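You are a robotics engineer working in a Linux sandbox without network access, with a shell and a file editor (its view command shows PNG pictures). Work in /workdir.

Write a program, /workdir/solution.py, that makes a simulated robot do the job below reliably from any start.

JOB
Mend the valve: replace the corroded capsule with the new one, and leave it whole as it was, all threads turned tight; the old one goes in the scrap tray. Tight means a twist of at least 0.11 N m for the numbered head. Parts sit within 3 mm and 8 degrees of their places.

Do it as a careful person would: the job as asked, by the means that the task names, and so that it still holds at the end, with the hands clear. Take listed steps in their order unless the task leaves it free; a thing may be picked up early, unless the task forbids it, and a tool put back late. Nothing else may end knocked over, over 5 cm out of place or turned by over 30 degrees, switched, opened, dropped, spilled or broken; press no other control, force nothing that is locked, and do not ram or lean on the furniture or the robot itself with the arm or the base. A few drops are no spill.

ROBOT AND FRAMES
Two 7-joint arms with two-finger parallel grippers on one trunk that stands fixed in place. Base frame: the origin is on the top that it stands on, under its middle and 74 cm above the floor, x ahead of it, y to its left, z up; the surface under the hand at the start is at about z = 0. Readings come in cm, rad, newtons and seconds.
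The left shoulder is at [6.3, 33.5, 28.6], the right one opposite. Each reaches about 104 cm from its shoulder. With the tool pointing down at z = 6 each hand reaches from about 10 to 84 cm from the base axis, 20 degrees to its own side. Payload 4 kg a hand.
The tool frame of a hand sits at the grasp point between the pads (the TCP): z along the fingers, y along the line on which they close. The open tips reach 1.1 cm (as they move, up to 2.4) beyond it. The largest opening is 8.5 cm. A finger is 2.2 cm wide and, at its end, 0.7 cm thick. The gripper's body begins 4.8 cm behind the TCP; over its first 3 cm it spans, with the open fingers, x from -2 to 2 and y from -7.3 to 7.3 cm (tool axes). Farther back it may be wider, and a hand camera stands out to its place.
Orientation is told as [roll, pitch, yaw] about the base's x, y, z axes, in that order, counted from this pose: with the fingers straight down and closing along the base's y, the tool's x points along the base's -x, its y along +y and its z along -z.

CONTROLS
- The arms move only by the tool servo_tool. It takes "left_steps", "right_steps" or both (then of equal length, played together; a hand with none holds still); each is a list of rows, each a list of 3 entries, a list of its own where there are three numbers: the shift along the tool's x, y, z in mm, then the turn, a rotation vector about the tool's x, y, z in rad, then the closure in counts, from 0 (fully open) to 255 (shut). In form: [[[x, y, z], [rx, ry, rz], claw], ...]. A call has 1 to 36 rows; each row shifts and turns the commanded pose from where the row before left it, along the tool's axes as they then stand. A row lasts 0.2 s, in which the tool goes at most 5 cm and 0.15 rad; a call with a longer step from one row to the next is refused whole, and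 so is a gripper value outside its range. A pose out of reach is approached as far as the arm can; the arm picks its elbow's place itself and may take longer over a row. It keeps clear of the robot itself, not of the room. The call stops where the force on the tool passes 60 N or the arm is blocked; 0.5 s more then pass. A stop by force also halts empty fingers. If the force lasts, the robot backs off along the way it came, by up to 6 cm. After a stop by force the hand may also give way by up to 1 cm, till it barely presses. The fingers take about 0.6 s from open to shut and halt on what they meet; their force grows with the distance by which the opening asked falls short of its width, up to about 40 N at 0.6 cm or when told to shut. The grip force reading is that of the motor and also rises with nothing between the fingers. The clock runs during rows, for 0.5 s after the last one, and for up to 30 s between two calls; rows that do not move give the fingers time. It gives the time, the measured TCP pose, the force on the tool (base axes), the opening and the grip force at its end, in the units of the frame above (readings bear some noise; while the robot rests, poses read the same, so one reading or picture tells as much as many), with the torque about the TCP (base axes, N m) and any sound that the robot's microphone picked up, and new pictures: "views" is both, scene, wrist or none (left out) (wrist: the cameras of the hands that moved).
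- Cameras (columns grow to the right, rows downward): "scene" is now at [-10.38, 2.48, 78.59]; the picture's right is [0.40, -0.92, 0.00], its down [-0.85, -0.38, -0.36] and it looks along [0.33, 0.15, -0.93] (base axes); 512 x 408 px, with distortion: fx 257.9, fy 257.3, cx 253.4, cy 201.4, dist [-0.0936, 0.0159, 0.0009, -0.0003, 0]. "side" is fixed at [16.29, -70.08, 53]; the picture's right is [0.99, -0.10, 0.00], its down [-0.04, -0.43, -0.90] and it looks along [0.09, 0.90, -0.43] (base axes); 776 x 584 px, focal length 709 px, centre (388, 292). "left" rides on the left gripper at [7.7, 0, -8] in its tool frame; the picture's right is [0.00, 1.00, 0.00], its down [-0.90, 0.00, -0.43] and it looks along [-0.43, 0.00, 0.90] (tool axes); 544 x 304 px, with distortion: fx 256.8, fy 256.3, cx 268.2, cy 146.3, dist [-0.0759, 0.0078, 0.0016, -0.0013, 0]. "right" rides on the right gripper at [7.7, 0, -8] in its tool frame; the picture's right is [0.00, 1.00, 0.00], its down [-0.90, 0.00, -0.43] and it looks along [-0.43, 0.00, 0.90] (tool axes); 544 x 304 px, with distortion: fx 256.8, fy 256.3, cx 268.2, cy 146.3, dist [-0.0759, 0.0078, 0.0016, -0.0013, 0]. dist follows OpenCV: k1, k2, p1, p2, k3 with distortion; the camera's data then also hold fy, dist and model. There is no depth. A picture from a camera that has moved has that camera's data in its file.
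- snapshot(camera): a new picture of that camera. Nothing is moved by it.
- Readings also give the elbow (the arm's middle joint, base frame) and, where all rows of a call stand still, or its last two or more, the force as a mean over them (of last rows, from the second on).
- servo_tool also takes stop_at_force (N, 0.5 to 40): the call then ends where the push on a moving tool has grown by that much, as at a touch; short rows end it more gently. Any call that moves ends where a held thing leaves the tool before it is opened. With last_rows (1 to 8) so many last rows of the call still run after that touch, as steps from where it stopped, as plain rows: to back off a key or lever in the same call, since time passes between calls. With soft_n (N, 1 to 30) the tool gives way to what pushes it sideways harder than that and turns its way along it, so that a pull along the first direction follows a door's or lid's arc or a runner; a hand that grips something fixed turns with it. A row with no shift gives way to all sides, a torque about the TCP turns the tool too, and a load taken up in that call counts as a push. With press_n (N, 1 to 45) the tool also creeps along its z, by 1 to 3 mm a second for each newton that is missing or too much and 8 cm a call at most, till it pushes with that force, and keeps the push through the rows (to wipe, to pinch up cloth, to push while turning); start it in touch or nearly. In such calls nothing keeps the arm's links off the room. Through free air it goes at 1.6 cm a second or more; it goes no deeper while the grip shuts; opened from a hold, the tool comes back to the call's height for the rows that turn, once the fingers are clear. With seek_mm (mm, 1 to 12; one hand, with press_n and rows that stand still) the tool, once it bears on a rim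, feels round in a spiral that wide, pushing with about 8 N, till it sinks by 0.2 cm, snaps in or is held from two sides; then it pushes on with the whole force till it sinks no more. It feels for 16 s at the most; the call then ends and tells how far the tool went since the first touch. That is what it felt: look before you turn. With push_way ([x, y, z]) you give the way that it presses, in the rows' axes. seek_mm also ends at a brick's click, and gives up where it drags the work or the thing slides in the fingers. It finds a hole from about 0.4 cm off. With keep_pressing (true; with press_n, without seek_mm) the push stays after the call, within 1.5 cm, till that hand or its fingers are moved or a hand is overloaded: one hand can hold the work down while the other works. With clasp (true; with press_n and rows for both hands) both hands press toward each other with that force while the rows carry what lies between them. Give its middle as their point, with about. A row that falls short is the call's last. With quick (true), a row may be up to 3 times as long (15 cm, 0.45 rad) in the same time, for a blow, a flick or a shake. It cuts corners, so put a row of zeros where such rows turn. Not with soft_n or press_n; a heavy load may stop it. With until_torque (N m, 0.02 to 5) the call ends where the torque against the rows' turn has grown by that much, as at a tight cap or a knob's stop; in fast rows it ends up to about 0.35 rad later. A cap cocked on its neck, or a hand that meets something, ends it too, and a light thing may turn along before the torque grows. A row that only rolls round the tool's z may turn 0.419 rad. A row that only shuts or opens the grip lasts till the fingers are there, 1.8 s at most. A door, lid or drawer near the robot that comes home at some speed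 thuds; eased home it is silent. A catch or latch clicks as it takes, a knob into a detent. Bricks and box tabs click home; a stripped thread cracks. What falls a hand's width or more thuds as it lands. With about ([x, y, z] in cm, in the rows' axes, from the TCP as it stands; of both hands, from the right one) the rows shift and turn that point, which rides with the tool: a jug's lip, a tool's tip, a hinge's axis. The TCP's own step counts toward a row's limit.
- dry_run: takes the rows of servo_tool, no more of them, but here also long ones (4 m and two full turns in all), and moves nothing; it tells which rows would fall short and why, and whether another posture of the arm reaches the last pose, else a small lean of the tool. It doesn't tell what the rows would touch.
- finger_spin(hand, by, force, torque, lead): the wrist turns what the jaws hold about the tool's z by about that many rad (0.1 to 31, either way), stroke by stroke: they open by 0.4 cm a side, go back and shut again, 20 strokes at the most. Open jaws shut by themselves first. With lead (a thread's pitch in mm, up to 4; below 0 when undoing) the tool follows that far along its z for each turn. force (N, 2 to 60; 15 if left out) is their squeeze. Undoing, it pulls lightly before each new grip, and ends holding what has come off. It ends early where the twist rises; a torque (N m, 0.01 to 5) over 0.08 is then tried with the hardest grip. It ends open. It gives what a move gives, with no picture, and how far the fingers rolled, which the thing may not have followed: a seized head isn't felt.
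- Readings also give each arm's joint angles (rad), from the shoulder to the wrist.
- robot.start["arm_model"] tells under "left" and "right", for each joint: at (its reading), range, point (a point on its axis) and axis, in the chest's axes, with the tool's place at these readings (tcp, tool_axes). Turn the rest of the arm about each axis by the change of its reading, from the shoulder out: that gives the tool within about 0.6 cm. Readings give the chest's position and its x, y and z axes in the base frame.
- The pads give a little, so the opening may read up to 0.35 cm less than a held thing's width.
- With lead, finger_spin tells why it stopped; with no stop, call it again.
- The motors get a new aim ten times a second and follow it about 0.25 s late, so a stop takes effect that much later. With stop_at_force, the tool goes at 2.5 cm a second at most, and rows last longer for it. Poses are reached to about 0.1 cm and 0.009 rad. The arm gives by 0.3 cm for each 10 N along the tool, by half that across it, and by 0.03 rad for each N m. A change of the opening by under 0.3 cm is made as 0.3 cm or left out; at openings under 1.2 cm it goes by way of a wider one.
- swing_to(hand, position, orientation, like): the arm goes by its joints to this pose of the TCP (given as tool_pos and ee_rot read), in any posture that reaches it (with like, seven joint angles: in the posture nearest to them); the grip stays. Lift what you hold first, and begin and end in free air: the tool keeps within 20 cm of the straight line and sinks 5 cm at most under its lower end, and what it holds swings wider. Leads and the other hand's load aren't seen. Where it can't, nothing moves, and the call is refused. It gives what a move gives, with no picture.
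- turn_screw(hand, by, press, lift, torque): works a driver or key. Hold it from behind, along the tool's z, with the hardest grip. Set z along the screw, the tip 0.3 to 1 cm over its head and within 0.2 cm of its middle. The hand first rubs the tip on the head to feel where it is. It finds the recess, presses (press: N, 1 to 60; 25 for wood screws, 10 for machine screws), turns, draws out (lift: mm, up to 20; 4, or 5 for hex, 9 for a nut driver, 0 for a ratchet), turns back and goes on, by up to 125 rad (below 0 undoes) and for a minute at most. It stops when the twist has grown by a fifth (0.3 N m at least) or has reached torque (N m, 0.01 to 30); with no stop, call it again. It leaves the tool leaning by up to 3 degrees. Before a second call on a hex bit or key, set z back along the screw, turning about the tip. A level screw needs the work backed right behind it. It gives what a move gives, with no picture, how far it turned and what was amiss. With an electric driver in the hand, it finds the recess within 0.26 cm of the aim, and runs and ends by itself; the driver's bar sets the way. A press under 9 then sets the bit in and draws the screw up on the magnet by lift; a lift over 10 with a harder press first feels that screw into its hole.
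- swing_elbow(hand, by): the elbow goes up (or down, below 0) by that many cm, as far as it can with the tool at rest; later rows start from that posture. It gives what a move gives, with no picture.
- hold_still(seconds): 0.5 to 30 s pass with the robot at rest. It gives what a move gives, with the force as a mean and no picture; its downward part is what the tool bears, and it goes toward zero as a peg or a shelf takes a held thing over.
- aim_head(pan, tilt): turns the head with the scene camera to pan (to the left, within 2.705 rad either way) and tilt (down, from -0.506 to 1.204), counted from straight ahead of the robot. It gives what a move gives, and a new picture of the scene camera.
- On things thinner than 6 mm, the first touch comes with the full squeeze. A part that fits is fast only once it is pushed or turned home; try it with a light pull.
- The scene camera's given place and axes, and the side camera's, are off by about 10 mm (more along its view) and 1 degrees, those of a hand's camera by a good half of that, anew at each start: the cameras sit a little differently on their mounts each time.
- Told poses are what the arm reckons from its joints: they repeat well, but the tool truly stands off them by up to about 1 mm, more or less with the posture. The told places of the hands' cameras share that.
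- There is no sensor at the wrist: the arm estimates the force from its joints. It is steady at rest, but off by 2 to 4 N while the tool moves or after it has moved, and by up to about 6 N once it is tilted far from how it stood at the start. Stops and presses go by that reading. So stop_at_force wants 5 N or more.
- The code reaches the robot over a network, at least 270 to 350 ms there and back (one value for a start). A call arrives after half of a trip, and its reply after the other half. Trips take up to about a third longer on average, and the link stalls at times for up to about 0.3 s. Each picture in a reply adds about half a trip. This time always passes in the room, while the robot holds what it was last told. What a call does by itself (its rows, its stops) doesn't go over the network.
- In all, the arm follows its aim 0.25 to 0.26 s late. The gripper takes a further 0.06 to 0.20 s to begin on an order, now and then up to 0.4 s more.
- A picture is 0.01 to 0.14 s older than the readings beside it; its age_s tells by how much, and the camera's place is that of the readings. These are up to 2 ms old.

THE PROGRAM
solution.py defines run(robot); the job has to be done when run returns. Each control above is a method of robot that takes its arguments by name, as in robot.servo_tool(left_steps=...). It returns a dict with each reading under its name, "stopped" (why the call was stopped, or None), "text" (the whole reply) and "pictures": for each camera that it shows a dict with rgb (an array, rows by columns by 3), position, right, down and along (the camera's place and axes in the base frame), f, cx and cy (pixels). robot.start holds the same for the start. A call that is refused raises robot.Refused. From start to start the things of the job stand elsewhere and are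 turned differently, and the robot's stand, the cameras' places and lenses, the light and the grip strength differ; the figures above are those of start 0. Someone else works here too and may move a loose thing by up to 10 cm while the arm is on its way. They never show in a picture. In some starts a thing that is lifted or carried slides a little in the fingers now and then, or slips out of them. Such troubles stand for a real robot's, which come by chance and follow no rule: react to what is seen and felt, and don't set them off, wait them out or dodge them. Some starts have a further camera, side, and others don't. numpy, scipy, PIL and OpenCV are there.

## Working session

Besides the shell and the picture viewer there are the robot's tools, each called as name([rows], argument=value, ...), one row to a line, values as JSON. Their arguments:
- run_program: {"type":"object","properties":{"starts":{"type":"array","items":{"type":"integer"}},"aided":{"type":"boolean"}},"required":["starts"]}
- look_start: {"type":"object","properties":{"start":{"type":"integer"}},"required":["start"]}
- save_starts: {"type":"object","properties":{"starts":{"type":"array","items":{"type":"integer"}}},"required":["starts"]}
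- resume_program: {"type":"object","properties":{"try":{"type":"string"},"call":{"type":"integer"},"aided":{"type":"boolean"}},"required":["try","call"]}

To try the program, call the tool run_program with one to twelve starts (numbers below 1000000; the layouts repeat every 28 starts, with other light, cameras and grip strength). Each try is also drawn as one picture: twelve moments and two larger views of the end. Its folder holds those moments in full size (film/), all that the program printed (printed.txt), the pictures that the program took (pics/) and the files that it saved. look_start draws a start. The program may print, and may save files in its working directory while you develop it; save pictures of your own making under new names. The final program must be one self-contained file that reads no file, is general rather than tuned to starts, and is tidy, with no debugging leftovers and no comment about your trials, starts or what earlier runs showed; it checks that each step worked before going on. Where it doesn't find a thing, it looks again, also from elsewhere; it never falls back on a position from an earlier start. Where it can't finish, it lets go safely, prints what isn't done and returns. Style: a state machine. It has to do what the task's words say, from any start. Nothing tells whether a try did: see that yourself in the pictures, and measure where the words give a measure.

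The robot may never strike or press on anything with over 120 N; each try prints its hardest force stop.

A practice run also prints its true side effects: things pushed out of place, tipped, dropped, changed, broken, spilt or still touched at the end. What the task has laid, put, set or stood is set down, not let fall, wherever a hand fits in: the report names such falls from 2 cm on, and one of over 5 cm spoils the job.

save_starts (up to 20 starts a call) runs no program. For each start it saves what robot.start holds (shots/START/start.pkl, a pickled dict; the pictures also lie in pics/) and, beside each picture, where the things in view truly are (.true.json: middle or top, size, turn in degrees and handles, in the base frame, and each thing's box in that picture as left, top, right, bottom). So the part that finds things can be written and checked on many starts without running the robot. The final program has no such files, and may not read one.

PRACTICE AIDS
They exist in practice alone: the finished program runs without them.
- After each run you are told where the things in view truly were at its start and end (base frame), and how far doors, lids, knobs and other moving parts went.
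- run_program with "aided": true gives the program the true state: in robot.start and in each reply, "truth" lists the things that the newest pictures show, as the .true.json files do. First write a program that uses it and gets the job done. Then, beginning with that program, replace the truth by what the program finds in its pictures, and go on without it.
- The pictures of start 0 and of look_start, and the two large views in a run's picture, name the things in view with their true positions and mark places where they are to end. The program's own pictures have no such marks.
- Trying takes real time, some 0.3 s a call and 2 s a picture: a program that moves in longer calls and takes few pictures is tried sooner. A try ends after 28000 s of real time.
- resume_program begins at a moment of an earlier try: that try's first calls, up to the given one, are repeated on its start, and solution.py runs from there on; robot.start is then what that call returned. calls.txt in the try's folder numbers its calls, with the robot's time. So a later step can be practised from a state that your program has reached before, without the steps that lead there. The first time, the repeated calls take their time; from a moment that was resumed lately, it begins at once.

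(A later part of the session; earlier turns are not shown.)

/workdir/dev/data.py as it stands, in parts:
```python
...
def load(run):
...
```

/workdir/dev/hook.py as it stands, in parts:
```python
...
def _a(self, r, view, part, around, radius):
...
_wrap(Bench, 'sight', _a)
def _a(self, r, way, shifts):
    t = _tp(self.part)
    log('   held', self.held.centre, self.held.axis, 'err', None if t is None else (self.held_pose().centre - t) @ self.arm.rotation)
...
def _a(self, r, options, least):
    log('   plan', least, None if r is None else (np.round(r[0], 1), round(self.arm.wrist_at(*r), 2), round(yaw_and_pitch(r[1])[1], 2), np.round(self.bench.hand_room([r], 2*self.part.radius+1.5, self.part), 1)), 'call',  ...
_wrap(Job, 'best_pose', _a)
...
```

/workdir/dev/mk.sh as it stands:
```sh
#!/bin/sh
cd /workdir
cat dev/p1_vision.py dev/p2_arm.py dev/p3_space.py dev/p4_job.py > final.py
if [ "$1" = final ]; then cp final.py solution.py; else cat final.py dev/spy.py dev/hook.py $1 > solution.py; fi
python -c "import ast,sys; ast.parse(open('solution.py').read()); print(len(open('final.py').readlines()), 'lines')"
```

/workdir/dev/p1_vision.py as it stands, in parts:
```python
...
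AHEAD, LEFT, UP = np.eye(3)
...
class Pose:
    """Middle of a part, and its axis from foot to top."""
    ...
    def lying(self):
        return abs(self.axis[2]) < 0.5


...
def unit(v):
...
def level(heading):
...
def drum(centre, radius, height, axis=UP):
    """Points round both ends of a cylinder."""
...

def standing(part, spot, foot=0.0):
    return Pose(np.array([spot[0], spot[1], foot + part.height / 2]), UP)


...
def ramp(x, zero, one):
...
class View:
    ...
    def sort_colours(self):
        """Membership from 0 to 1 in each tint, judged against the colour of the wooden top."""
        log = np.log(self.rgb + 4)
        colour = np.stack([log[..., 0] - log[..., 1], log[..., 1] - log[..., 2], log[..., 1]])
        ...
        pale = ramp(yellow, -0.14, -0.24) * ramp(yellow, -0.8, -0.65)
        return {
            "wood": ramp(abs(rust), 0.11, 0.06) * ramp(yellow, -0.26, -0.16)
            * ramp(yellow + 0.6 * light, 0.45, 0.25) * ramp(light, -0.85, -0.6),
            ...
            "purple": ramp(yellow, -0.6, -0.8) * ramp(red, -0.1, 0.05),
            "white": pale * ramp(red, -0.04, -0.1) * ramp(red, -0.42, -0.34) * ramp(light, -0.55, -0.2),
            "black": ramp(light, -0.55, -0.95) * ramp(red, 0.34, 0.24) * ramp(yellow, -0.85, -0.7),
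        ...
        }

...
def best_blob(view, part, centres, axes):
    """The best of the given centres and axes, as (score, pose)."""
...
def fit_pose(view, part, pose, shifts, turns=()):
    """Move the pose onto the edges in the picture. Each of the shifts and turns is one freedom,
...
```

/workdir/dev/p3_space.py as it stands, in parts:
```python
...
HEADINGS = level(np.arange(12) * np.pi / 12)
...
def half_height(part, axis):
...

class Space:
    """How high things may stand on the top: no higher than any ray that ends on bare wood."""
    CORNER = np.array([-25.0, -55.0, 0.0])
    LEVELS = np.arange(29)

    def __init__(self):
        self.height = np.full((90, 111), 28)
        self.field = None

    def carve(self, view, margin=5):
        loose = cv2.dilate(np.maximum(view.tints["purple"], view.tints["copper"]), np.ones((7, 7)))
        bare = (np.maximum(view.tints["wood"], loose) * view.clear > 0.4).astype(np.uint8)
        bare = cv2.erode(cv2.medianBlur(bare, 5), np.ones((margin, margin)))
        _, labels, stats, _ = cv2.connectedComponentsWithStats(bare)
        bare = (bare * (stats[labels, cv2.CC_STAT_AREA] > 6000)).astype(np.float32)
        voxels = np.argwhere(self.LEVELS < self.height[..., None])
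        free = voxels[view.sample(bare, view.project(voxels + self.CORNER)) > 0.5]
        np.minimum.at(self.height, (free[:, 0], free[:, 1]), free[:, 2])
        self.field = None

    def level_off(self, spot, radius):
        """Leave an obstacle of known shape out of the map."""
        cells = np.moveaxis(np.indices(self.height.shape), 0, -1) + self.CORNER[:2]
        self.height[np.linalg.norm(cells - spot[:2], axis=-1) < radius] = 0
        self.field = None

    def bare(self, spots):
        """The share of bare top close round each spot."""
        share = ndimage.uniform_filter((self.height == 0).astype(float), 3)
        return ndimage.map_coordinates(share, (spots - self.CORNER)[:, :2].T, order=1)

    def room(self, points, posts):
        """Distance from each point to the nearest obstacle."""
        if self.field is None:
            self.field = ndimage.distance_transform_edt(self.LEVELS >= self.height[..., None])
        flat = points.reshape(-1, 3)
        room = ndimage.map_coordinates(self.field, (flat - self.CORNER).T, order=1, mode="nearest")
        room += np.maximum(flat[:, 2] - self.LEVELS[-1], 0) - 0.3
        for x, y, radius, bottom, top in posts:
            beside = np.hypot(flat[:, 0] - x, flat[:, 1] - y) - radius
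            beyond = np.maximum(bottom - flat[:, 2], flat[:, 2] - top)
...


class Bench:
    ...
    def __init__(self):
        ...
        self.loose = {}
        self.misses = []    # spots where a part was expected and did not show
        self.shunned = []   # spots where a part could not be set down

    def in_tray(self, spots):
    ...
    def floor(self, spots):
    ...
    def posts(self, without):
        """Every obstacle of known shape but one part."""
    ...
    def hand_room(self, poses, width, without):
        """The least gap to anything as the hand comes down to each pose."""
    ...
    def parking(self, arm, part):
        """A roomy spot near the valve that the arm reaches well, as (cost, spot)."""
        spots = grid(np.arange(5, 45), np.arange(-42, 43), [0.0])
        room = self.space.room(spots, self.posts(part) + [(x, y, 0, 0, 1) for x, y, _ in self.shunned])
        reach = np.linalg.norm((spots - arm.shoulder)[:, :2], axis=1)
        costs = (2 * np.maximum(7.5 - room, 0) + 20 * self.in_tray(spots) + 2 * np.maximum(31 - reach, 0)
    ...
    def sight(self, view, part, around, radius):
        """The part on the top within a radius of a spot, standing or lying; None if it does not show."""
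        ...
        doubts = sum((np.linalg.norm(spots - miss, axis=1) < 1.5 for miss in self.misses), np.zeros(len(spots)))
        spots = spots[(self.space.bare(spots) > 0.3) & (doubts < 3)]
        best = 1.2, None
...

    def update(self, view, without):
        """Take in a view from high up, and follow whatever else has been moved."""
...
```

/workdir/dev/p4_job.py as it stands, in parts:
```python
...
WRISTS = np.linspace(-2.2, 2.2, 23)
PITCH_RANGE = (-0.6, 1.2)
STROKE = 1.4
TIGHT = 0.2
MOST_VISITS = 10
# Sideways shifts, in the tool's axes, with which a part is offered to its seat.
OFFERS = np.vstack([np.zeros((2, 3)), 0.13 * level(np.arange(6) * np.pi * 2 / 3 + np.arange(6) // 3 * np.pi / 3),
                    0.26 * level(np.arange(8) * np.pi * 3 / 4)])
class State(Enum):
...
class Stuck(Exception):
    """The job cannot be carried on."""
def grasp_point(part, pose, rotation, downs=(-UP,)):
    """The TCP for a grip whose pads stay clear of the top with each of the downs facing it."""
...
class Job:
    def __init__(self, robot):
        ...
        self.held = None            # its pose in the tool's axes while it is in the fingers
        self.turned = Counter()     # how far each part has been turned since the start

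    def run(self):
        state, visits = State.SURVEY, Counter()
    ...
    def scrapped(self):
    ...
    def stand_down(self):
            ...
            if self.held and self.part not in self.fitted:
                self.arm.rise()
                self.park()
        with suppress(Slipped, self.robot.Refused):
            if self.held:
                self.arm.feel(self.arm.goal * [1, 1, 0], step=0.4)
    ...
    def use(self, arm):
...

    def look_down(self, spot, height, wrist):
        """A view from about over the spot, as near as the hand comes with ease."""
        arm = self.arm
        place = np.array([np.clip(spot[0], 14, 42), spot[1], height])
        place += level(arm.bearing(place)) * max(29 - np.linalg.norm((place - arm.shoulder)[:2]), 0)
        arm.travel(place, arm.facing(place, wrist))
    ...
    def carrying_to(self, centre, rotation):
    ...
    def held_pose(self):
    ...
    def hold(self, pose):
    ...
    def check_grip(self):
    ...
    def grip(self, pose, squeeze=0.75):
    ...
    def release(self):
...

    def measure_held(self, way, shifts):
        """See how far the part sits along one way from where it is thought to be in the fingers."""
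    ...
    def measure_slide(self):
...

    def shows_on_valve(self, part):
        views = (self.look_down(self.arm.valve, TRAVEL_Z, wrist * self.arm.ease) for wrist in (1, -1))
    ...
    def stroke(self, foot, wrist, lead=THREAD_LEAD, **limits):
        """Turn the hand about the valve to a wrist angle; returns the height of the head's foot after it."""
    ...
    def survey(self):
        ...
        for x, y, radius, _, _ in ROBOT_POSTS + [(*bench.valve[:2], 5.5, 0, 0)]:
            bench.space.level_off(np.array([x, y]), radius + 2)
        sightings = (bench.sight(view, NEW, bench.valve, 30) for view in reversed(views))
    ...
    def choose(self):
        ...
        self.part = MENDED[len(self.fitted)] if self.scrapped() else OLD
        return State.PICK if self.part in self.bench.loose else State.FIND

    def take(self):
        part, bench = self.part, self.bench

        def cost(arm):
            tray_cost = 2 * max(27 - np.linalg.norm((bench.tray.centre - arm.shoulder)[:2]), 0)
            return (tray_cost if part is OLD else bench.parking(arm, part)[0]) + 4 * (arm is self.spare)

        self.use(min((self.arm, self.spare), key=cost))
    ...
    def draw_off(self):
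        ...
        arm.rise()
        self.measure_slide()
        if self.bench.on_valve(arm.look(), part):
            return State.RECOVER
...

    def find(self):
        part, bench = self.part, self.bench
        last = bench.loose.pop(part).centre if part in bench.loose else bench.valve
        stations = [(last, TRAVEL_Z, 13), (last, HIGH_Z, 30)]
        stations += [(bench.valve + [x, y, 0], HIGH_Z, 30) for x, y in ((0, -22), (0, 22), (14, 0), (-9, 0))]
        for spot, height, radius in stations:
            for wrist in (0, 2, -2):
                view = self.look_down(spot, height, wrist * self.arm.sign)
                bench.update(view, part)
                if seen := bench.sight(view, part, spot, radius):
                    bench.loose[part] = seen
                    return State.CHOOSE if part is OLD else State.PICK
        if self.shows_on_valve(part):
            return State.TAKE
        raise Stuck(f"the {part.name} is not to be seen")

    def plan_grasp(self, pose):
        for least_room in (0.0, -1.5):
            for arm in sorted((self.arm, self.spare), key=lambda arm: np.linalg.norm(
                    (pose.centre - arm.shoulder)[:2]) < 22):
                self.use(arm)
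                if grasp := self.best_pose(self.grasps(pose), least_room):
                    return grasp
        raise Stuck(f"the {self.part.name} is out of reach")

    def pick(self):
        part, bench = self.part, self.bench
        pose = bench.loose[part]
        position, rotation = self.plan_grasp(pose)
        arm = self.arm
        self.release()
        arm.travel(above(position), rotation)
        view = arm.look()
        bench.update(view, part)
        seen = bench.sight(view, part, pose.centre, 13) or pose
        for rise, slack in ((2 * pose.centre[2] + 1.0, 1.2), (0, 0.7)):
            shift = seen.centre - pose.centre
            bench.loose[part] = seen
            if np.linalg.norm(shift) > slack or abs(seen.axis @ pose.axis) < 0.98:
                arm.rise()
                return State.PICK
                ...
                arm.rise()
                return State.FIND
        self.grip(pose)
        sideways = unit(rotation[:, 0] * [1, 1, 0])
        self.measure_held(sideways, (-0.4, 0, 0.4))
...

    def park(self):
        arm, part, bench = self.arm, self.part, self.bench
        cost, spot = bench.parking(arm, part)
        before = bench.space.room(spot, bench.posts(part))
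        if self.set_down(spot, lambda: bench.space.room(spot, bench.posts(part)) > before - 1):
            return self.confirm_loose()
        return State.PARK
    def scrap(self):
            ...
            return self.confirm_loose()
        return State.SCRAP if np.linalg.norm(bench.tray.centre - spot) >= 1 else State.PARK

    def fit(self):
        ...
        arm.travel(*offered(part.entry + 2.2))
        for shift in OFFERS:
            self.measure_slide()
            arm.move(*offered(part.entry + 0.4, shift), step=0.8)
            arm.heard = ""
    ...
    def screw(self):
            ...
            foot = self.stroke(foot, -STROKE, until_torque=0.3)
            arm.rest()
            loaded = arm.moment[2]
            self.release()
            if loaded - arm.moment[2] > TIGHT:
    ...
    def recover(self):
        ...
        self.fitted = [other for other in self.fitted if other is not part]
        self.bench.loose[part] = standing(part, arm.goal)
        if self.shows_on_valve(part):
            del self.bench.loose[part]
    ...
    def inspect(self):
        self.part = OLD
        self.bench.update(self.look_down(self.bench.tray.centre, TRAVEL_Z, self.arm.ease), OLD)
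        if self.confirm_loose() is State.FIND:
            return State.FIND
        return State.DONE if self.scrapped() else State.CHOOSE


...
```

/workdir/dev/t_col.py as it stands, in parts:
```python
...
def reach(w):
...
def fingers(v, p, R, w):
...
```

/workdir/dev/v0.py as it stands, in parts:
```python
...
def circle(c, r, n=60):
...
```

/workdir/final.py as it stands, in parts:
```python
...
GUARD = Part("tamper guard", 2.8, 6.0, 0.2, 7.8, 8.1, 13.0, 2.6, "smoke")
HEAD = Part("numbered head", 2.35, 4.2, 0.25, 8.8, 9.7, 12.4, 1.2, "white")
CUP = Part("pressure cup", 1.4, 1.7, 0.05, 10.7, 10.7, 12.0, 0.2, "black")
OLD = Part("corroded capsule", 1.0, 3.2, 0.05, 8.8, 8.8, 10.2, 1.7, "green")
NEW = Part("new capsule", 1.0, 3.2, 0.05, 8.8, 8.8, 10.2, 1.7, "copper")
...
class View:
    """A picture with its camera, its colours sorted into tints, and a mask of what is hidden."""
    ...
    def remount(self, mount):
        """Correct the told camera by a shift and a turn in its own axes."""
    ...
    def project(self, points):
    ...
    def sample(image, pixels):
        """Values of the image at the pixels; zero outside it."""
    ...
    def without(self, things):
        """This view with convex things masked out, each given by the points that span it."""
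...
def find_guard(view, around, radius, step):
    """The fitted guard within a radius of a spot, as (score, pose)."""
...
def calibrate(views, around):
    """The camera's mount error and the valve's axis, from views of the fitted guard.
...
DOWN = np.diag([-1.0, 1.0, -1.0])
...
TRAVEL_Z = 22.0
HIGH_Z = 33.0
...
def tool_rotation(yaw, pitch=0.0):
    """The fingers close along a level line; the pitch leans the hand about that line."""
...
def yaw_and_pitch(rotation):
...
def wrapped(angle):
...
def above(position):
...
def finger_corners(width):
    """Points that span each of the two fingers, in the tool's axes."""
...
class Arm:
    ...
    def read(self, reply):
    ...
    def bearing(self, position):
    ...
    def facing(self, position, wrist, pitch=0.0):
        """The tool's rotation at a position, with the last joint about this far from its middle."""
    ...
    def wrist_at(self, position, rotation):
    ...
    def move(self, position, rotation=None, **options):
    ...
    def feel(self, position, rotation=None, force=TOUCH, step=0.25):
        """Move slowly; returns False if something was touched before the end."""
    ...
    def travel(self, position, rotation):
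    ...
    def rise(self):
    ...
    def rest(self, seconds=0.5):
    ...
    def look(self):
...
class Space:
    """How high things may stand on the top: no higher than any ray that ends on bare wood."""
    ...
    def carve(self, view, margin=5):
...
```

View /workdir/v/a.png

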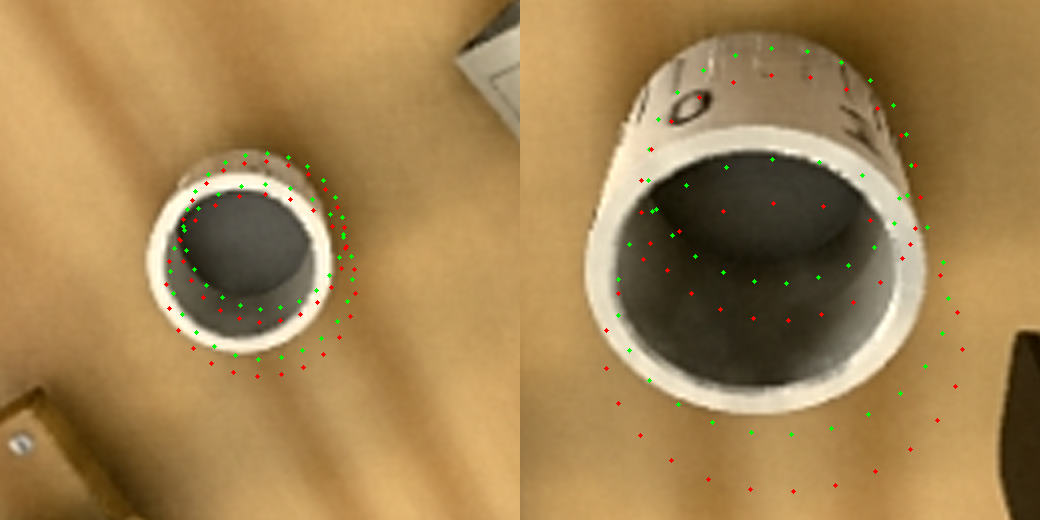

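```bash
cd /workdir && cat > dev/replay.py <<'EOF'
import sys, time; sys.path.insert(0, '/workdir/dev')
from data import *
exec(open('/workdir/final.py').read())
np.set_printoptions(precision=2, suppress=True, linewidth=200)
TN = {GUARD: 'tamper guard', HEAD: 'numbered head', CUP: 'pressure cup', OLD: 'corroded capsule', NEW: 'capsule'}
def mkview(x, mount=np.zeros(6)):
    v = View(x['pic'], mount); rec = x['rec']; n = x['cam']
    if n in ('left', 'right'):
        p = np.array(rec[n+'_tool_pos']); R = Rotation.from_euler('xyz', rec[n+'_ee_rot']).as_matrix()@DOWN; w = rec[n+'_gripper_width']
        v = v.without(p+finger_corners(w)@R.T); v.p, v.R, v.w, v.g = p, R, w, rec[n+'_gripper_force']
    v.x = x; v.n = int(x['file'].split('/')[-1].split('_')[0])
    return v
def survey(run):
    d = [x for x in load(run) if not x['file'].split('/')[-1].startswith('000')]
    scene = mkview([x for x in d if x['cam'] == 'scene'][0])
    around = find_guard(scene, [25, 0], 30, .6)[1].centre
    mounts, views = {}, []
    for side in ('left', 'right'):
        vs = [mkview(x) for x in d if x['cam'] == side][:8]
        g = find_guard(vs[0], around, 6, .3)[1].centre
        mounts[side], valve, mis = calibrate(vs[1:], g); vs[0].remount(mounts[side]); views += vs
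    return d, scene, views, mounts, valve
EOF
cat > dev/t_map2.py <<'EOF'
from replay import *
d, scene, views, mounts, valve = survey('runs/023_start0')
sp = Space(); sp.carve(scene, 17)
for v in views: sp.carve(v)
def bare(view, margin):
    loose = cv2.dilate(np.maximum(view.tints["purple"], view.tints["copper"]), np.ones((7, 7)))
    bare = (np.maximum(view.tints["wood"], loose) * view.clear > 0.4).astype(np.uint8)
    bare = cv2.erode(cv2.medianBlur(bare, 5), np.ones((margin, margin)))
    _, labels, stats, _ = cv2.connectedComponentsWithStats(bare)
    return (bare * (stats[labels, cv2.CC_STAT_AREA] > 6000)).astype(np.float32)
out = [sp.height]
for steep in (0, .35, .5):
    solid = np.ones((90, 111, 29), bool)
    for v, m in [(scene, 17)]+[(v, 5) for v in views]:
        vox = np.argwhere(solid); P = vox+Space.CORNER
        ok = (v.sample(bare(v, m), v.project(P)) > .5) & ((P-v.origin)@v.axes[2] > 1)
        solid[tuple(vox[ok].T)] = False
        ray = v.origin-P; st = ok & (np.hypot(ray[:, 0], ray[:, 1]) < steep*ray[:, 2])
        col = np.zeros_like(solid); col[tuple(vox[st].T)] = True
        solid &= ~np.logical_or.accumulate(col, 2)
    out.append((solid*np.arange(1, 30)).max(2).clip(0, 28))
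ims = []
for h in out:
    m = cv2.applyColorMap((h*9).astype(np.uint8), cv2.COLORMAP_JET); m[h == 0] = 255
    m = cv2.resize(m[::-1, ::-1], None, fx=6, fy=6, interpolation=cv2.INTER_NEAREST)
    for x in range(0, 61, 10):
        for y in range(-40, 41, 10): cv2.circle(m, (int((55-y)*6+3), int((64-x)*6+3)), 2, (255, 0, 255) if (x, y) != (0, 0) else (0, 0, 0), -1)
    ims.append(m[:430])
cv2.imwrite('v/a.png', np.vstack([np.hstack(ims[:2]), np.hstack(ims[2:])]))
EOF
cd dev && sed -i 's#runs/023#/workdir/runs/023#; s#v/a.png#/workdir/v/a.png#' t_map2.py && python t_map2.py; tail -1 ../runs/023_start0/rec.jsonl | cut -c1-300
```

```text
{"cam": "right", "position": [30.07, 12.08, 30.02], "clock": null, "truth": [], "left_tool_pos": [35.91, 56.0, 42.01], "left_ee_rot": [0.002, 0.0, 2.791], "left_contact_force": [0.5, -0.8, -0.4], "left_moment": [0.14, 0.0, 0.03], "left_gripper_width": 8.51, "left_gripper_force": 0.1, "left_joint ang
```

View /workdir/v/a.png

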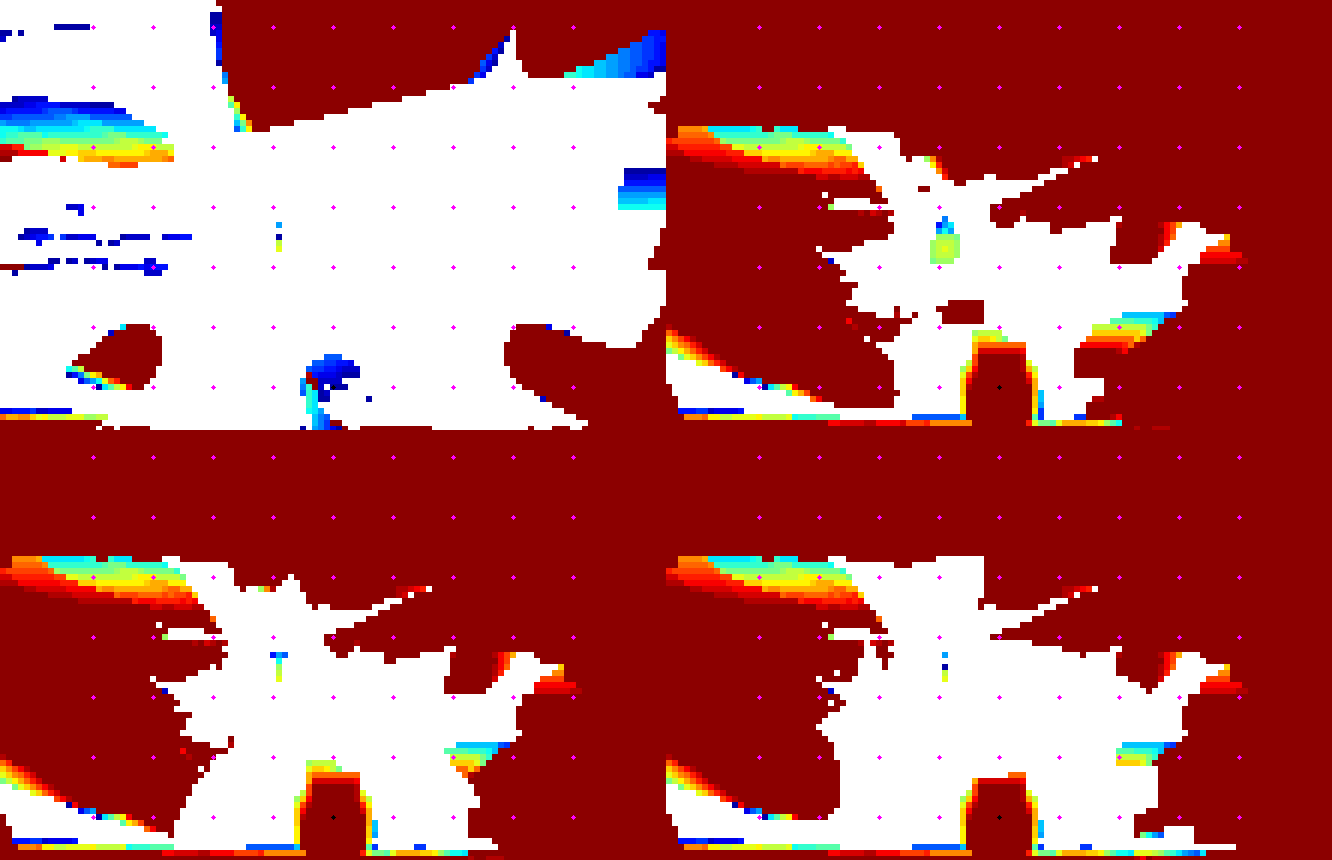

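```bash
cd /workdir/dev && python - <<'EOF'
s = open('t_map2.py').read()
s = s.replace("    out.append((solid*np.arange(1, 30)).max(2).clip(0, 28))", "    solid[..., 13:] &= np.logical_and.accumulate(solid[..., 12:], 2)[..., 1:]\n    out.append((solid*np.arange(1, 30)).max(2).clip(0, 28))")
s = s.replace("(0, .35, .5)", "(0, .4, .6)")
open('t_map2.py','w').write(s)
EOF
python t_map2.py
```

```text
(no output)
```

View /workdir/v/a.png

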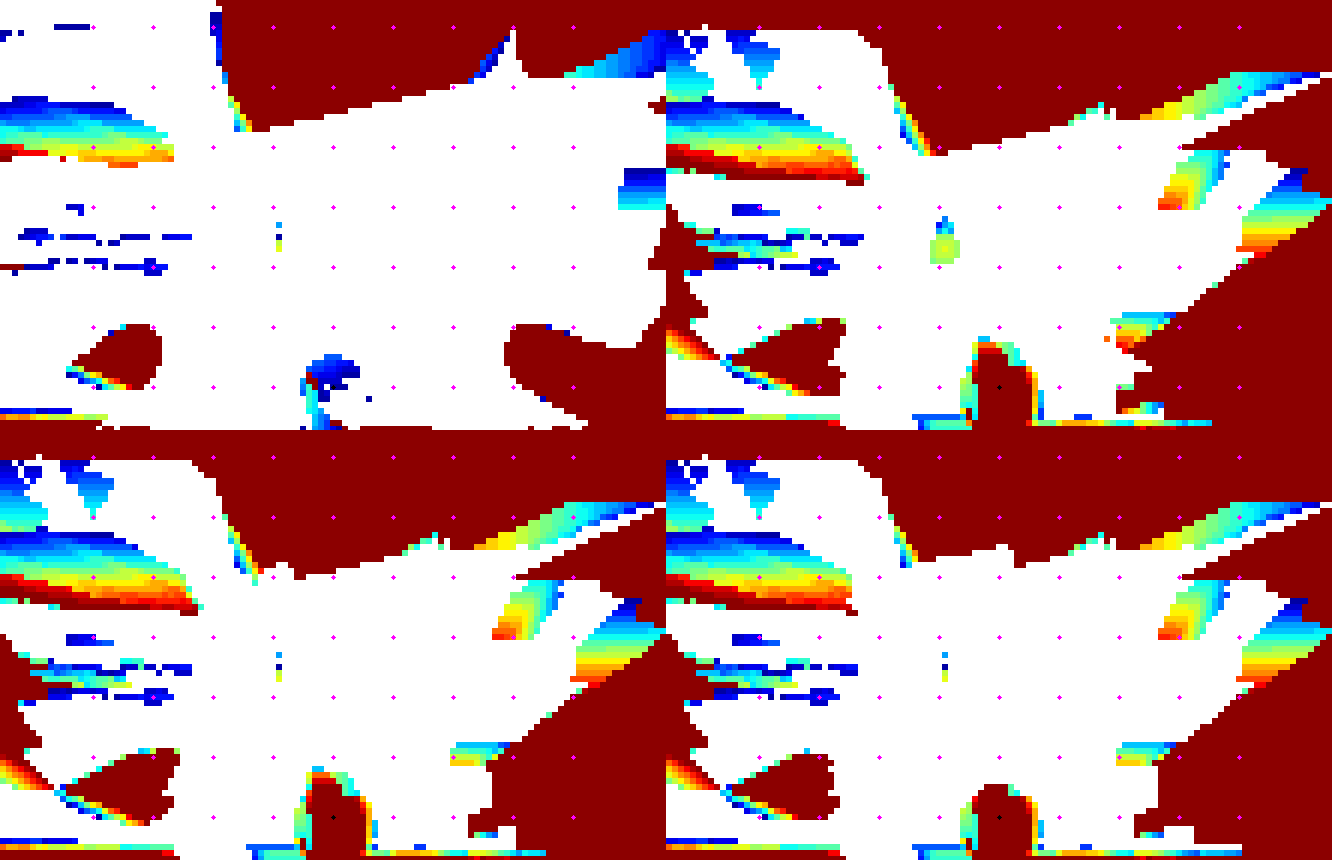

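```bash
cd /workdir && python - <<'EOF'
def sub(s, a, b, n=1):
    assert s.count(a) >= 1, a
    return s.replace(a, b)
s = open('dev/p1_vision.py').read()
s = sub(s, '''        return {
            "wood":''', '''        white = pale * ramp(red, -0.04, -0.1) * ramp(red, -0.42, -0.34) * ramp(light, -0.55, -0.2)
        return {
            "wood":''')
s = sub(s, '''"white": pale * ramp(red, -0.04, -0.1) * ramp(red, -0.42, -0.34) * ramp(light, -0.55, -0.2),''',
 '''"white": np.maximum(white, ndimage.binary_erosion(ndimage.binary_fill_holes(white > 0.4))),''')
s = sub(s, '''def standing(part, spot, foot=0.0):''', '''def end_face(part, pose, end):
    """Points on the part's top (end 1) or on its foot (end -1)."""
    return drum(pose.centre + end * pose.axis * part.height / 2, 0.5 * part.radius, 0, pose.axis)


def standing(part, spot, foot=0.0):''')
open('dev/p1_vision.py','w').write(s)

s = open('dev/p3_space.py').read()
a, b = s.index('class Space:'), s.index('        for x, y, radius, bottom, top in posts:\n            beside')
s = s[:a] + '''class Space:
    """Cells of a cubic cm that count as solid until a ray that ends on bare wood has passed through them."""
    CORNER = np.array([-25.0, -55.0, 0.0])
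    OVERHANG = 12   # few rays reach the top through higher cells: these are free over a free one

    def __init__(self):
        self.solid = np.ones((90, 111, 29), bool)
        self.field = None

    def carve(self, view, margin=5):
        loose = cv2.dilate(np.maximum(view.tints["purple"], view.tints["copper"]), np.ones((7, 7)))
        bare = (np.maximum(view.tints["wood"], loose) * view.clear > 0.4).astype(np.uint8)
        bare = cv2.erode(cv2.medianBlur(bare, 5), np.ones((margin, margin)))
        _, labels, stats, _ = cv2.connectedComponentsWithStats(bare)
        bare = (bare * (stats[labels, cv2.CC_STAT_AREA] > 6000)).astype(np.float32)
        cells = np.argwhere(self.solid)
        self.solid[tuple(cells.T)] = view.sample(bare, view.project(cells + self.CORNER)) < 0.5
        self.solid[..., self.OVERHANG:] = np.logical_and.accumulate(self.solid[..., self.OVERHANG:], 2)
        self.field = None

    def leave_out(self, spot, radius):
        """Clear the cells round an obstacle whose shape is known."""
        cells = np.moveaxis(np.indices(self.solid.shape[:2]), 0, -1) + self.CORNER[:2]
        self.solid[np.linalg.norm(cells - spot, axis=-1) < radius] = False
        self.field = None

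    def bare(self, spots):
        """The share of bare top close round each spot."""
        share = ndimage.uniform_filter(1.0 - self.solid[..., 0], 3)
        return ndimage.map_coordinates(share, (spots - self.CORNER)[:, :2].T, order=1)

    def room(self, points, posts):
        """Distance from each point to the nearest obstacle."""
        if self.field is None:
            self.field = ndimage.distance_transform_edt(~self.solid)
        flat = points.reshape(-1, 3)
        room = ndimage.map_coordinates(self.field, (flat - self.CORNER).T, order=1, mode="nearest")
        room += np.maximum(flat[:, 2] - self.solid.shape[2], 0) - 0.3
''' + s[b:]
s = sub(s, '''        self.misses = []    # spots where a part was expected and did not show
        self.shunned = []   # spots where a part could not be set down
''', '''        self.misses = []    # spots where a part was expected and did not show
        self.bumps = []     # poses that the hand did not get to
''')
s = sub(s, '''        room = self.space.room(spots, self.posts(part) + [(x, y, 0, 0, 1) for x, y, _ in self.shunned])
''', '''        posts = self.posts(part) + [(*position[:2], 0, 0, 1) for position, _ in self.bumps]
        room = np.minimum(self.space.room(spots, posts), self.space.room(spots + 11 * UP, posts) - 2.5)
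''')
a, b = s.index('        spots = spots[(self.space.bare'), s.index('    def update(')
s = s[:a] + '''        spots = spots[(self.space.bare(spots) > 0.6) & (doubts < 3)]
        best = 1.2, None
        for axes in ([UP], HEADINGS[:6], HEADINGS[6:]):
            centres = spots + UP * (self.floor(spots) + half_height(part, axes[0]))[:, None]
            blob, pose = best_blob(view, part, centres, axes)
            if blob > 0.4:
                edge, pose = fit_pose(view, part, pose, [AHEAD, LEFT], [0.3 * UP] * pose.lying)
                best = max(best, (blob + edge - 0.12 * pose.lying, pose), key=lambda entry: entry[0])
        return best[1] and self.right_end_up(view, part, best[1])

    def right_end_up(self, view, part, pose):
        """Point the axis to the part's top: as it was thought to be, unless the head's dark bore shows."""
        thought = self.loose[part].axis if part in self.loose else UP
        towards = thought + 0.2 * (UP - AHEAD)
        eye = unit(view.origin - pose.centre)
        face = end_face(part, pose, np.sign(eye @ pose.axis))
        if part is HEAD and abs(unit(view.origin - face.mean(0)) @ pose.axis) > 0.15:
            towards = -eye if view.share("black", face)[0] > 0.4 else eye
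        return Pose(pose.centre, np.sign(towards @ pose.axis) * pose.axis)

    def on_valve(self, view, part):
        """Whether the part shows on the valve, seated or not."""
        for foot in np.arange(part.seat, part.entry + 0.4, 0.5):
            pose = standing(part, self.valve, foot)
            tint, _ = view.share(part.tint, end_face(part, pose, 1))
            if tint > 0.5 and tint + fit_pose(view, part, pose, 0.15 * np.eye(3))[0] > 1.35:
                return True
        return False

''' + s[b:]
open('dev/p3_space.py','w').write(s)

s = open('dev/p4_job.py').read()
s = sub(s, "PITCH_RANGE = (-0.6, 1.2)", "PITCH_RANGE = (-0.6, 1.18)")
s = sub(s, "TIGHT = 0.2\nMOST_VISITS = 10", "TIGHT = 0.22\nMOST_VISITS = 15")
s = sub(s, '''        self.turned = Counter()     # how far each part has been turned since the start
''', '''        self.turned = Counter()     # how far each part has been turned since the start
        self.dropped = set()        # parts that may be the wrong way up
''')
s = sub(s, '''    def look_down(self, spot''', '''    def arms_for(self, *spots):
        """Both arms, first the one that works at these spots with less strain."""
        def strain(arm):
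            reaches = [np.linalg.norm((spot - arm.shoulder)[:2]) for spot in spots]
            return max(28 - min(reaches), max(reaches) - 64, 0) + 3 * (arm is self.spare)

        return sorted((self.arm, self.spare), key=strain)

    def look_down(self, spot''')
s = sub(s, '''        place = np.array([np.clip(spot[0], 14, 42), spot[1], height])
''', '''        place = np.array([np.clip(spot[0], 14, 42), arm.sign * min(arm.sign * spot[1], 20), height])
''')
a, b = s.index('    def measure_held('), s.index('    def shows_on_valve(')
s = s[:a] + '''    def measure_held(self, way=-UP, shifts=np.arange(-0.8, 1.7, 0.4)):
        """See how far the part has slid along one way in the fingers. Returns the view."""
        self.check_grip()
        view, pose = self.arm.look(), self.held_pose()
        fits = [fit_pose(view, self.part, Pose(pose.centre + shift * way, pose.axis), [0.3 * way]) for shift in shifts]
        edge, pose = max(fits, key=lambda fit: fit[0])
        if edge > 0.35:
            self.hold(pose)
        return view

    def best_pose(self, options, least_room):
        """Of these (position, rotation, cost), the best pose that has room and is in reach."""
        arm, poses = self.arm, [option[:2] for option in options]
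        rooms = self.bench.hand_room(poses, 2 * self.part.radius + 1.5, self.part)
        wrists = np.array([arm.wrist_at(*pose) for pose in poses])
        costs = 3 * np.maximum(1.2 - rooms, 0) + 0.3 * np.maximum(3 - rooms, 0) + 0.25 * abs(wrists - arm.ease)
        for i, (position, rotation, cost) in enumerate(options):
            costs[i] += cost + sum(6 for place, turned in self.bench.bumps
                                   if np.linalg.norm(place - position) < 3 and np.linalg.norm(turned - rotation) < 0.9)
        usable = [poses[i] for i in np.argsort(costs) if rooms[i] > least_room and abs(wrists[i]) < 2.3]
        return next((pose for pose in usable[:60] if arm.reaches(*pose)), None)

    def grasps(self, pose):
        """Ways to grip the loose part. Those that let it be fitted at once, or be turned upright, cost least."""
        part, options = self.part, []
        askew = part is not OLD and pose.axis[2] < 0.5
        if pose.lying:
            yaws = np.arctan2(pose.axis[1], pose.axis[0]) + np.array([0, np.pi])
        else:
            yaws = self.arm.bearing(pose.centre) + np.pi + WRISTS
        for yaw in yaws:
            for pitch in (0, 0.2, -0.2, 0.35, -0.35, 0.55, 0.8):
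                rotation = tool_rotation(yaw, pitch)
                cost = 2 * abs(pitch) + 2 * (pitch != 0) + 6 * askew
                options.append((grasp_point(part, pose, rotation), rotation, cost))
            for pitch, down in ((1.05, -level(yaw)), (-0.45, level(yaw))) if askew else ():
                if down @ pose.axis < 0.5:
                    rotation = tool_rotation(yaw, pitch)
                    options.append((grasp_point(part, pose, rotation, (-UP, down)), rotation, 0))
        return options

    def set_down(self, spot, still_free):
        """Set the held part on the spot, as near to upright as the grip allows. Returns whether it is there."""
        arm, part, bench = self.arm, self.part, self.bench
        lean = np.arctan2(self.held.axis[0], -self.held.axis[2])
        pitches = [wrapped(lean + quarters * np.pi / 2) for quarters in (0, 1, -1, 2)]
        pitch = next(pitch for pitch in pitches if PITCH_RANGE[0] < pitch < PITCH_RANGE[1])
        centre = spot + UP * (bench.floor(spot) + half_height(part, tool_rotation(0, pitch) @ self.held.axis))
        options = [(*self.carrying_to(centre, arm.facing(spot, wrist, pitch)), 0) for wrist in WRISTS]
        target = self.best_pose(options, -1.0)
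        if target and arm.travel(above(target[0]), target[1]):
            bench.update(self.measure_held(), part)
            if not still_free():
                return False
            position, _ = self.carrying_to(centre, target[1])
            touched = arm.feel(position + 0.8 * UP, step=0.5) and not arm.feel(position - 0.9 * UP)
            self.check_grip()
            if touched and arm.position[2] < position[2] + 0.6:
                bench.loose[part] = Pose(centre, self.held_pose().axis)
                self.release()
                arm.rise()
                return True
        bench.bumps.append(target or (spot, DOWN))
        arm.rise()
        return False

    def confirm_loose(self, view):
        """See that the part is where it was set down."""
        seen = self.bench.sight(view, self.part, self.bench.loose[self.part].centre, 4)
        if not seen:
            return State.FIND
        self.bench.loose[self.part] = seen
        return State.CHOOSE

''' + s[b:]
s = sub(s, "bench.space.level_off(np.array([x, y]), radius + 2)", "bench.space.leave_out((x, y), radius + 2)")
s = sub(s, "        return State.PICK if self.part in self.bench.loose else State.FIND\n", "        return State.FIND\n")
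a, b = s.index('    def take('), s.index('        arm = self.arm\n        self.release()\n        position, rotation = self.at_valve')
s = s[:a] + '''    def take(self):
        part, bench = self.part, self.bench
        if part is OLD:
            self.use(self.arms_for(bench.valve, bench.tray.centre)[0])
        elif bench.parking(self.spare, part)[0] + 4 < bench.parking(self.arm, part)[0]:
            self.use(self.spare)
''' + s[b:]
s = sub(s, '''        self.measure_slide()
        if self.bench.on_valve(arm.look(), part):''', '''        if self.bench.on_valve(self.measure_held(), part):''')
a, b = s.index('    def find('), s.index('        self.grip(pose)\n')
s = s[:a] + '''    def find(self):
        part, bench = self.part, self.bench
        last = bench.loose[part].centre if part in bench.loose else bench.valve
        self.use(self.arms_for(last, bench.tray.centre if part is OLD else bench.valve)[0])
        stations = [(last, TRAVEL_Z, 13), (last, HIGH_Z, 30)]
        stations += [(bench.valve + [x, y, 0], HIGH_Z, 40) for x, y in ((0, -22), (0, 22), (14, 0), (-9, 0))]
        for spot, height, radius in stations:
            for wrist in (self.arm.ease, 2.1 * self.arm.sign, -1.5 * self.arm.sign):
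                view = self.look_down(spot, height, wrist)
                bench.update(view, part)
                if seen := bench.sight(view, part, spot, radius):
                    bench.loose[part] = seen
                    if np.linalg.norm(seen.centre - last) > 6:
                        return State.FIND
                    return State.CHOOSE if part is OLD and self.scrapped() else State.PICK
        if self.shows_on_valve(part):
            return State.TAKE
        raise Stuck(f"the {part.name} is not to be seen")

    def plan_grasp(self, pose):
        for least_room in (0.0, -1.5):
            for arm in (self.arm, self.spare):
                self.use(arm)
                if grasp := self.best_pose(self.grasps(pose), least_room):
                    return grasp
        raise Stuck(f"the {self.part.name} is out of reach")

    def pick(self):
        part, bench = self.part, self.bench
        planned = bench.loose[part]
        position, rotation = self.plan_grasp(planned)
        arm = self.arm
        self.release()
        if not (arm.travel(above(position), rotation) and arm.feel(position + (2 * planned.centre[2] + 1) * UP, step=0.5)):
            return self.back_off(bench.bumps, (position, rotation))
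        pose = bench.sight(arm.look(), part, planned.centre, 4)
        if not pose:
            return self.back_off(bench.misses, planned.centre * [1, 1, 0])
        bench.loose[part] = pose
        if np.linalg.norm(pose.centre - planned.centre) > 0.8 or pose.axis @ planned.axis < 0.98:
            arm.rise()
            return State.FIND
        position = position + pose.centre - planned.centre
        if not (arm.move(np.r_[position[:2], arm.goal[2]]) and arm.feel(position, step=0.3)):
            return self.back_off(bench.bumps, (position, rotation))
''' + s[b:]
s = sub(s, '''    def park(self):
        arm, part, bench = self.arm, self.part, self.bench
        cost, spot = bench.parking(arm, part)
''', '''    def back_off(self, record, entry):
        record.append(entry)
        self.arm.rise()
        return State.FIND

    def park(self):
        arm, part, bench = self.arm, self.part, self.bench
        _, spot = bench.parking(arm, part)
''')
s = sub(s, "return self.confirm_loose()", "return self.confirm_loose(self.arm.look())")
s = sub(s, '''        return State.SCRAP if np.linalg.norm(bench.tray.centre - spot) >= 1 else State.PARK
''', '''        return State.SCRAP if sum(bench.in_tray(position) for position, _ in bench.bumps) % 3 < 2 else State.PARK
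''')
s = sub(s, '''        for shift in OFFERS:
            self.measure_slide()
''', '''        for shift in OFFERS[:8] if part in self.dropped else OFFERS:
            self.measure_held()
''')
s = sub(s, '''        arm.rise()
        return State.PARK

    def thread_takes''', '''        if part in self.dropped and part in (CUP, GUARD):
            self.held.axis = -self.held.axis
        arm.rise()
        return State.PARK

    def thread_takes''')
s = sub(s, '''            arm.rest()
            loaded = arm.moment[2]
''', '''            if arm.reply["stopped"] or foot <= HEAD.seat:
                self.stroke(foot, arm.wrist - 0.2, lead=0)
            arm.rest()
            loaded = arm.moment[2]
''')
s = sub(s, '''        self.bench.loose[part] = standing(part, arm.goal)
''', '''        self.dropped.add(part)
        self.bench.loose[part] = standing(part, arm.goal)
''')
s = sub(s, '''        self.bench.update(self.look_down(self.bench.tray.centre, TRAVEL_Z, self.arm.ease), OLD)
        if self.confirm_loose() is State.FIND:
            return State.FIND
        return State.DONE if self.scrapped() else State.CHOOSE
''', '''        view = self.look_down(self.bench.tray.centre, TRAVEL_Z, self.arm.ease)
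        self.bench.update(view, OLD)
        state = self.confirm_loose(view)
        return State.DONE if state is State.CHOOSE and self.scrapped() else state
''')
open('dev/p4_job.py','w').write(s)
s = open('dev/hook.py').read()
s = sub(s, "def _a(self, r, way, shifts):", "def _a(self, r, *a):")
s = sub(s, "(np.round(r[0], 1), round(self.arm.wrist_at(*r), 2), round(yaw_and_pitch(r[1])[1], 2), np.round(self.bench.hand_room([r], 2*self.part.radius+1.5, self.part), 1))", "np.r_[r[0], self.arm.wrist_at(*r), yaw_and_pitch(r[1])[1], self.bench.hand_room([r], 2*self.part.radius+1.5, self.part)]")
s = "np.set_printoptions(suppress=True, linewidth=200)\n" + s
open('dev/hook.py','w').write(s)
EOF
dev/mk.sh; P=runs/019_start20/pics; ls $P | grep -v "json\|true" | tail -8
```

```text
1181 lines
132_right.png
135_right.png
136_right.png
138_right.png
140_right.png
142_right.png
143_scene.png
144_side.png
```

run_program(starts=[0,20,21], aided=true)

```text
start 0: the program ran to its end; ended at 117 s after 40 calls; force stops 0; side effects: none; picture: runs/024_start0/film.png
truly, at the start (base frame, cm): capsule middle [31.3, 9.0, 1.6], turned -56.0 degrees; numbered head middle [23.0, 9.0, 10.9], turned -90.0 degrees; tamper guard middle [23.0, 9.0, 10.8], turned -90.0 degrees; scrap top [18.2, -3.4, 0.4], turned -100.0 degrees; leaflet middle [56.0, -2.5, 13.3], turned -77.0 degrees; black lead plug middle [29.6, 41.4, 0.7], turned 180.0 degrees; white lead middle [24.6, 37.0, 0.3]; white lead plug middle [24.8, 48.5, 0.7], turned 0.0 degrees; white lead plug middle [24.8, 25.6, 0.7], turned -180.0 degrees; scrap tray middle [18.2, -3.4, 1.1], turned -100.0 degrees; grey lead plug middle [24.8, 57.3, 0.7], turned 180.0 degrees; yellow lead plug middle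 [20.0, 29.7, 0.7], turned 180.0 degrees
truly, at the end (base frame, cm): capsule middle [31.3, 9.0, 1.6], turned -56.0 degrees; numbered head middle [23.0, 9.0, 10.9], turned -90.0 degrees; tamper guard middle [23.0, 9.0, 10.8], turned -90.0 degrees; scrap top [18.2, -3.4, 0.4], turned -100.0 degrees; scrap tray middle [18.2, -3.4, 1.1], turned -100.0 degrees; white lead plug middle [24.8, 25.6, 0.7], turned -180.0 degrees; yellow lead plug middle [20.0, 29.7, 0.7], turned 180.0 degrees; white lead middle [24.6, 37.0, 0.3]; leaflet middle [56.0, -2.5, 13.3], turned -77.0 degrees; black lead plug middle [29.6, 41.4, 0.7], turned 180.0 degrees; grey lead plug middle [24.8, 57.3, 0.7], turned 180.0 degrees; white lead plug middle [24.8, 48.5, 0.7], turned 0.0 degrees
8, in run
    state = getattr(self, state.name.lower())()
  File "solution.py", line 1227, in g
    return f(self)
  File "solution.py", line 931, in survey
    if seen := next(filter(None, sightings), None):
               ~~~~^^^^^^^^^^^^^^^^^^^^^^^^^^^^^^^
  File "solution.py", line 930, in <genexpr>
    sightings = (bench.sight(view, NEW, bench.valve, 30) for view in reversed(views))
                 ~~~~~~~~~~~^^^^^^^^^^^^^^^^^^^^^^^^^^^^
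  File "solution.py", line 1220, in g
    t0 = _time.process_time(); r = f(self, *a, **k); after(self, r, *a, **k); return r
                                   ~^^^^^^^^^^^^^^^
  File "solution.py", line 631, in sight
    edge, pose = fit_pose(view, part, pose, [AHEAD, LEFT], [0.3 * UP] * pose.lying)
                                                           ~~~~~~~~~~~^~~~~~~~~~~~
TypeError: can't multiply sequence by non-int of type 'numpy.bool'

surv

start 20: the program ran to its end; ended at 119 s after 40 calls; force stops 0; side effects: none; picture: runs/024_start20/film.png
truly, at the start (base frame, cm): capsule middle [21.6, 11.6, 1.6], turned -174.0 degrees; numbered head middle [23.0, 4.0, 10.9], turned -90.0 degrees; tamper guard middle [23.0, 4.0, 10.8], turned -90.0 degrees; scrap top [18.4, -5.0, 0.4], turned 62.0 degrees; leaflet middle [52.4, -4.8, 13.3], turned -89.0 degrees; black lead plug middle [29.6, 36.4, 0.7], turned -180.0 degrees; white lead middle [24.6, 32.0, 0.3]; white lead plug middle [24.8, 43.5, 0.7], turned 0.0 degrees; white lead plug middle [24.8, 20.6, 0.7], turned -180.0 degrees; scrap tray middle [18.4, -5.0, 1.1], turned 62.0 degrees; yellow lead plug middle [20.0, 24.7, 0.7], turned -180.0 degrees; grey lead plug middle [24.8, 52.3, 0.7], turned -180.0 degrees
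truly, at the end (base frame, cm): capsule middle [21.6, 11.6, 1.6], turned -174.0 degrees; numbered head middle [23.0, 4.0, 10.9], turned -90.0 degrees; tamper guard middle [23.0, 4.0, 10.8], turned -90.0 degrees; scrap top [18.4, -5.0, 0.4], turned 62.0 degrees; scrap tray middle [18.4, -5.0, 1.1], turned 62.0 degrees; white lead plug middle [24.8, 20.6, 0.7], turned -180.0 degrees; yellow lead plug middle [20.0, 24.7, 0.7], turned -180.0 degrees; leaflet middle [52.4, -4.8, 13.3], turned -89.0 degrees; white lead middle [24.6, 32.0, 0.3]; black lead plug middle [29.6, 36.4, 0.7], turned -180.0 degrees; white lead plug middle [24.8, 43.5, 0.7], turned 0.0 degrees; grey lead plug middle [24.8, 52.3, 0.7], turned -180.0 degrees
8, in run
    state = getattr(self, state.name.lower())()
  File "solution.py", line 1227, in g
    return f(self)
  File "solution.py", line 931, in survey
    if seen := next(filter(None, sightings), None):
               ~~~~^^^^^^^^^^^^^^^^^^^^^^^^^^^^^^^
  File "solution.py", line 930, in <genexpr>
    sightings = (bench.sight(view, NEW, bench.valve, 30) for view in reversed(views))
                 ~~~~~~~~~~~^^^^^^^^^^^^^^^^^^^^^^^^^^^^
  File "solution.py", line 1220, in g
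    t0 = _time.process_time(); r = f(self, *a, **k); after(self, r, *a, **k); return r
                                   ~^^^^^^^^^^^^^^^
  File "solution.py", line 631, in sight
    edge, pose = fit_pose(view, part, pose, [AHEAD, LEFT], [0.3 * UP] * pose.lying)
                                                           ~~~~~~~~~~~^~~~~~~~~~~~
TypeError: can't multiply sequence by non-int of type 'numpy.bool'

surv

start 21: the program ran to its end; ended at 116 s after 41 calls; force stops 0; side effects: none; picture: runs/024_start21/film.png
truly, at the start (base frame, cm): capsule middle [31.9, 5.4, 1.6], turned -48.0 degrees; numbered head middle [23.0, -11.0, 10.9], turned -90.0 degrees; tamper guard middle [23.0, -11.0, 10.8], turned -90.0 degrees; scrap top [37.9, -14.6, 0.4], turned 148.0 degrees; leaflet middle [59.1, -9.8, 13.3], turned -99.0 degrees; scrap tray middle [37.9, -14.6, 1.1], turned 148.0 degrees; white lead plug middle [24.8, 5.6, 0.7], turned -180.0 degrees
truly, at the end (base frame, cm): capsule middle [31.9, 5.4, 1.6], turned -48.0 degrees; numbered head middle [23.0, -11.0, 10.9], turned -90.0 degrees; tamper guard middle [23.0, -11.0, 10.8], turned -90.0 degrees; scrap top [37.9, -14.6, 0.4], turned 148.0 degrees; scrap tray middle [37.9, -14.6, 1.1], turned 148.0 degrees; white lead plug middle [24.8, 5.6, 0.7], turned -180.0 degrees; yellow lead plug middle [20.0, 9.7, 0.7], turned -180.0 degrees; white lead middle [24.6, 17.0, 0.3]; leaflet middle [59.1, -9.8, 13.3], turned -99.0 degrees; black lead plug middle [29.6, 21.4, 0.7], turned -180.0 degrees; white lead plug middle [24.8, 28.5, 0.7], turned 0.0 degrees
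8, in run
    state = getattr(self, state.name.lower())()
  File "solution.py", line 1227, in g
    return f(self)
  File "solution.py", line 931, in survey
    if seen := next(filter(None, sightings), None):
               ~~~~^^^^^^^^^^^^^^^^^^^^^^^^^^^^^^^
  File "solution.py", line 930, in <genexpr>
    sightings = (bench.sight(view, NEW, bench.valve, 30) for view in reversed(views))
                 ~~~~~~~~~~~^^^^^^^^^^^^^^^^^^^^^^^^^^^^
  File "solution.py", line 1220, in g
    t0 = _time.process_time(); r = f(self, *a, **k); after(self, r, *a, **k); return r
                                   ~^^^^^^^^^^^^^^^
  File "solution.py", line 631, in sight
    edge, pose = fit_pose(view, part, pose, [AHEAD, LEFT], [0.3 * UP] * pose.lying)
                                                           ~~~~~~~~~~~^~~~~~~~~~~~
TypeError: can't multiply sequence by non-int of type 'numpy.bool'

surv
```

```bash
cd /workdir && sed -i 's/        return abs(self.axis\[2\]) < 0.5$/        return bool(abs(self.axis[2]) < 0.5)/' dev/p1_vision.py && grep -n "def lying" -A1 dev/p1_vision.py && dev/mk.sh && python -m pyflakes final.py 2>&1 | head
```

```text
46:    def lying(self):
47-        return bool(abs(self.axis[2]) < 0.5)
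1181 lines
python3.13: No module named pyflakes
```

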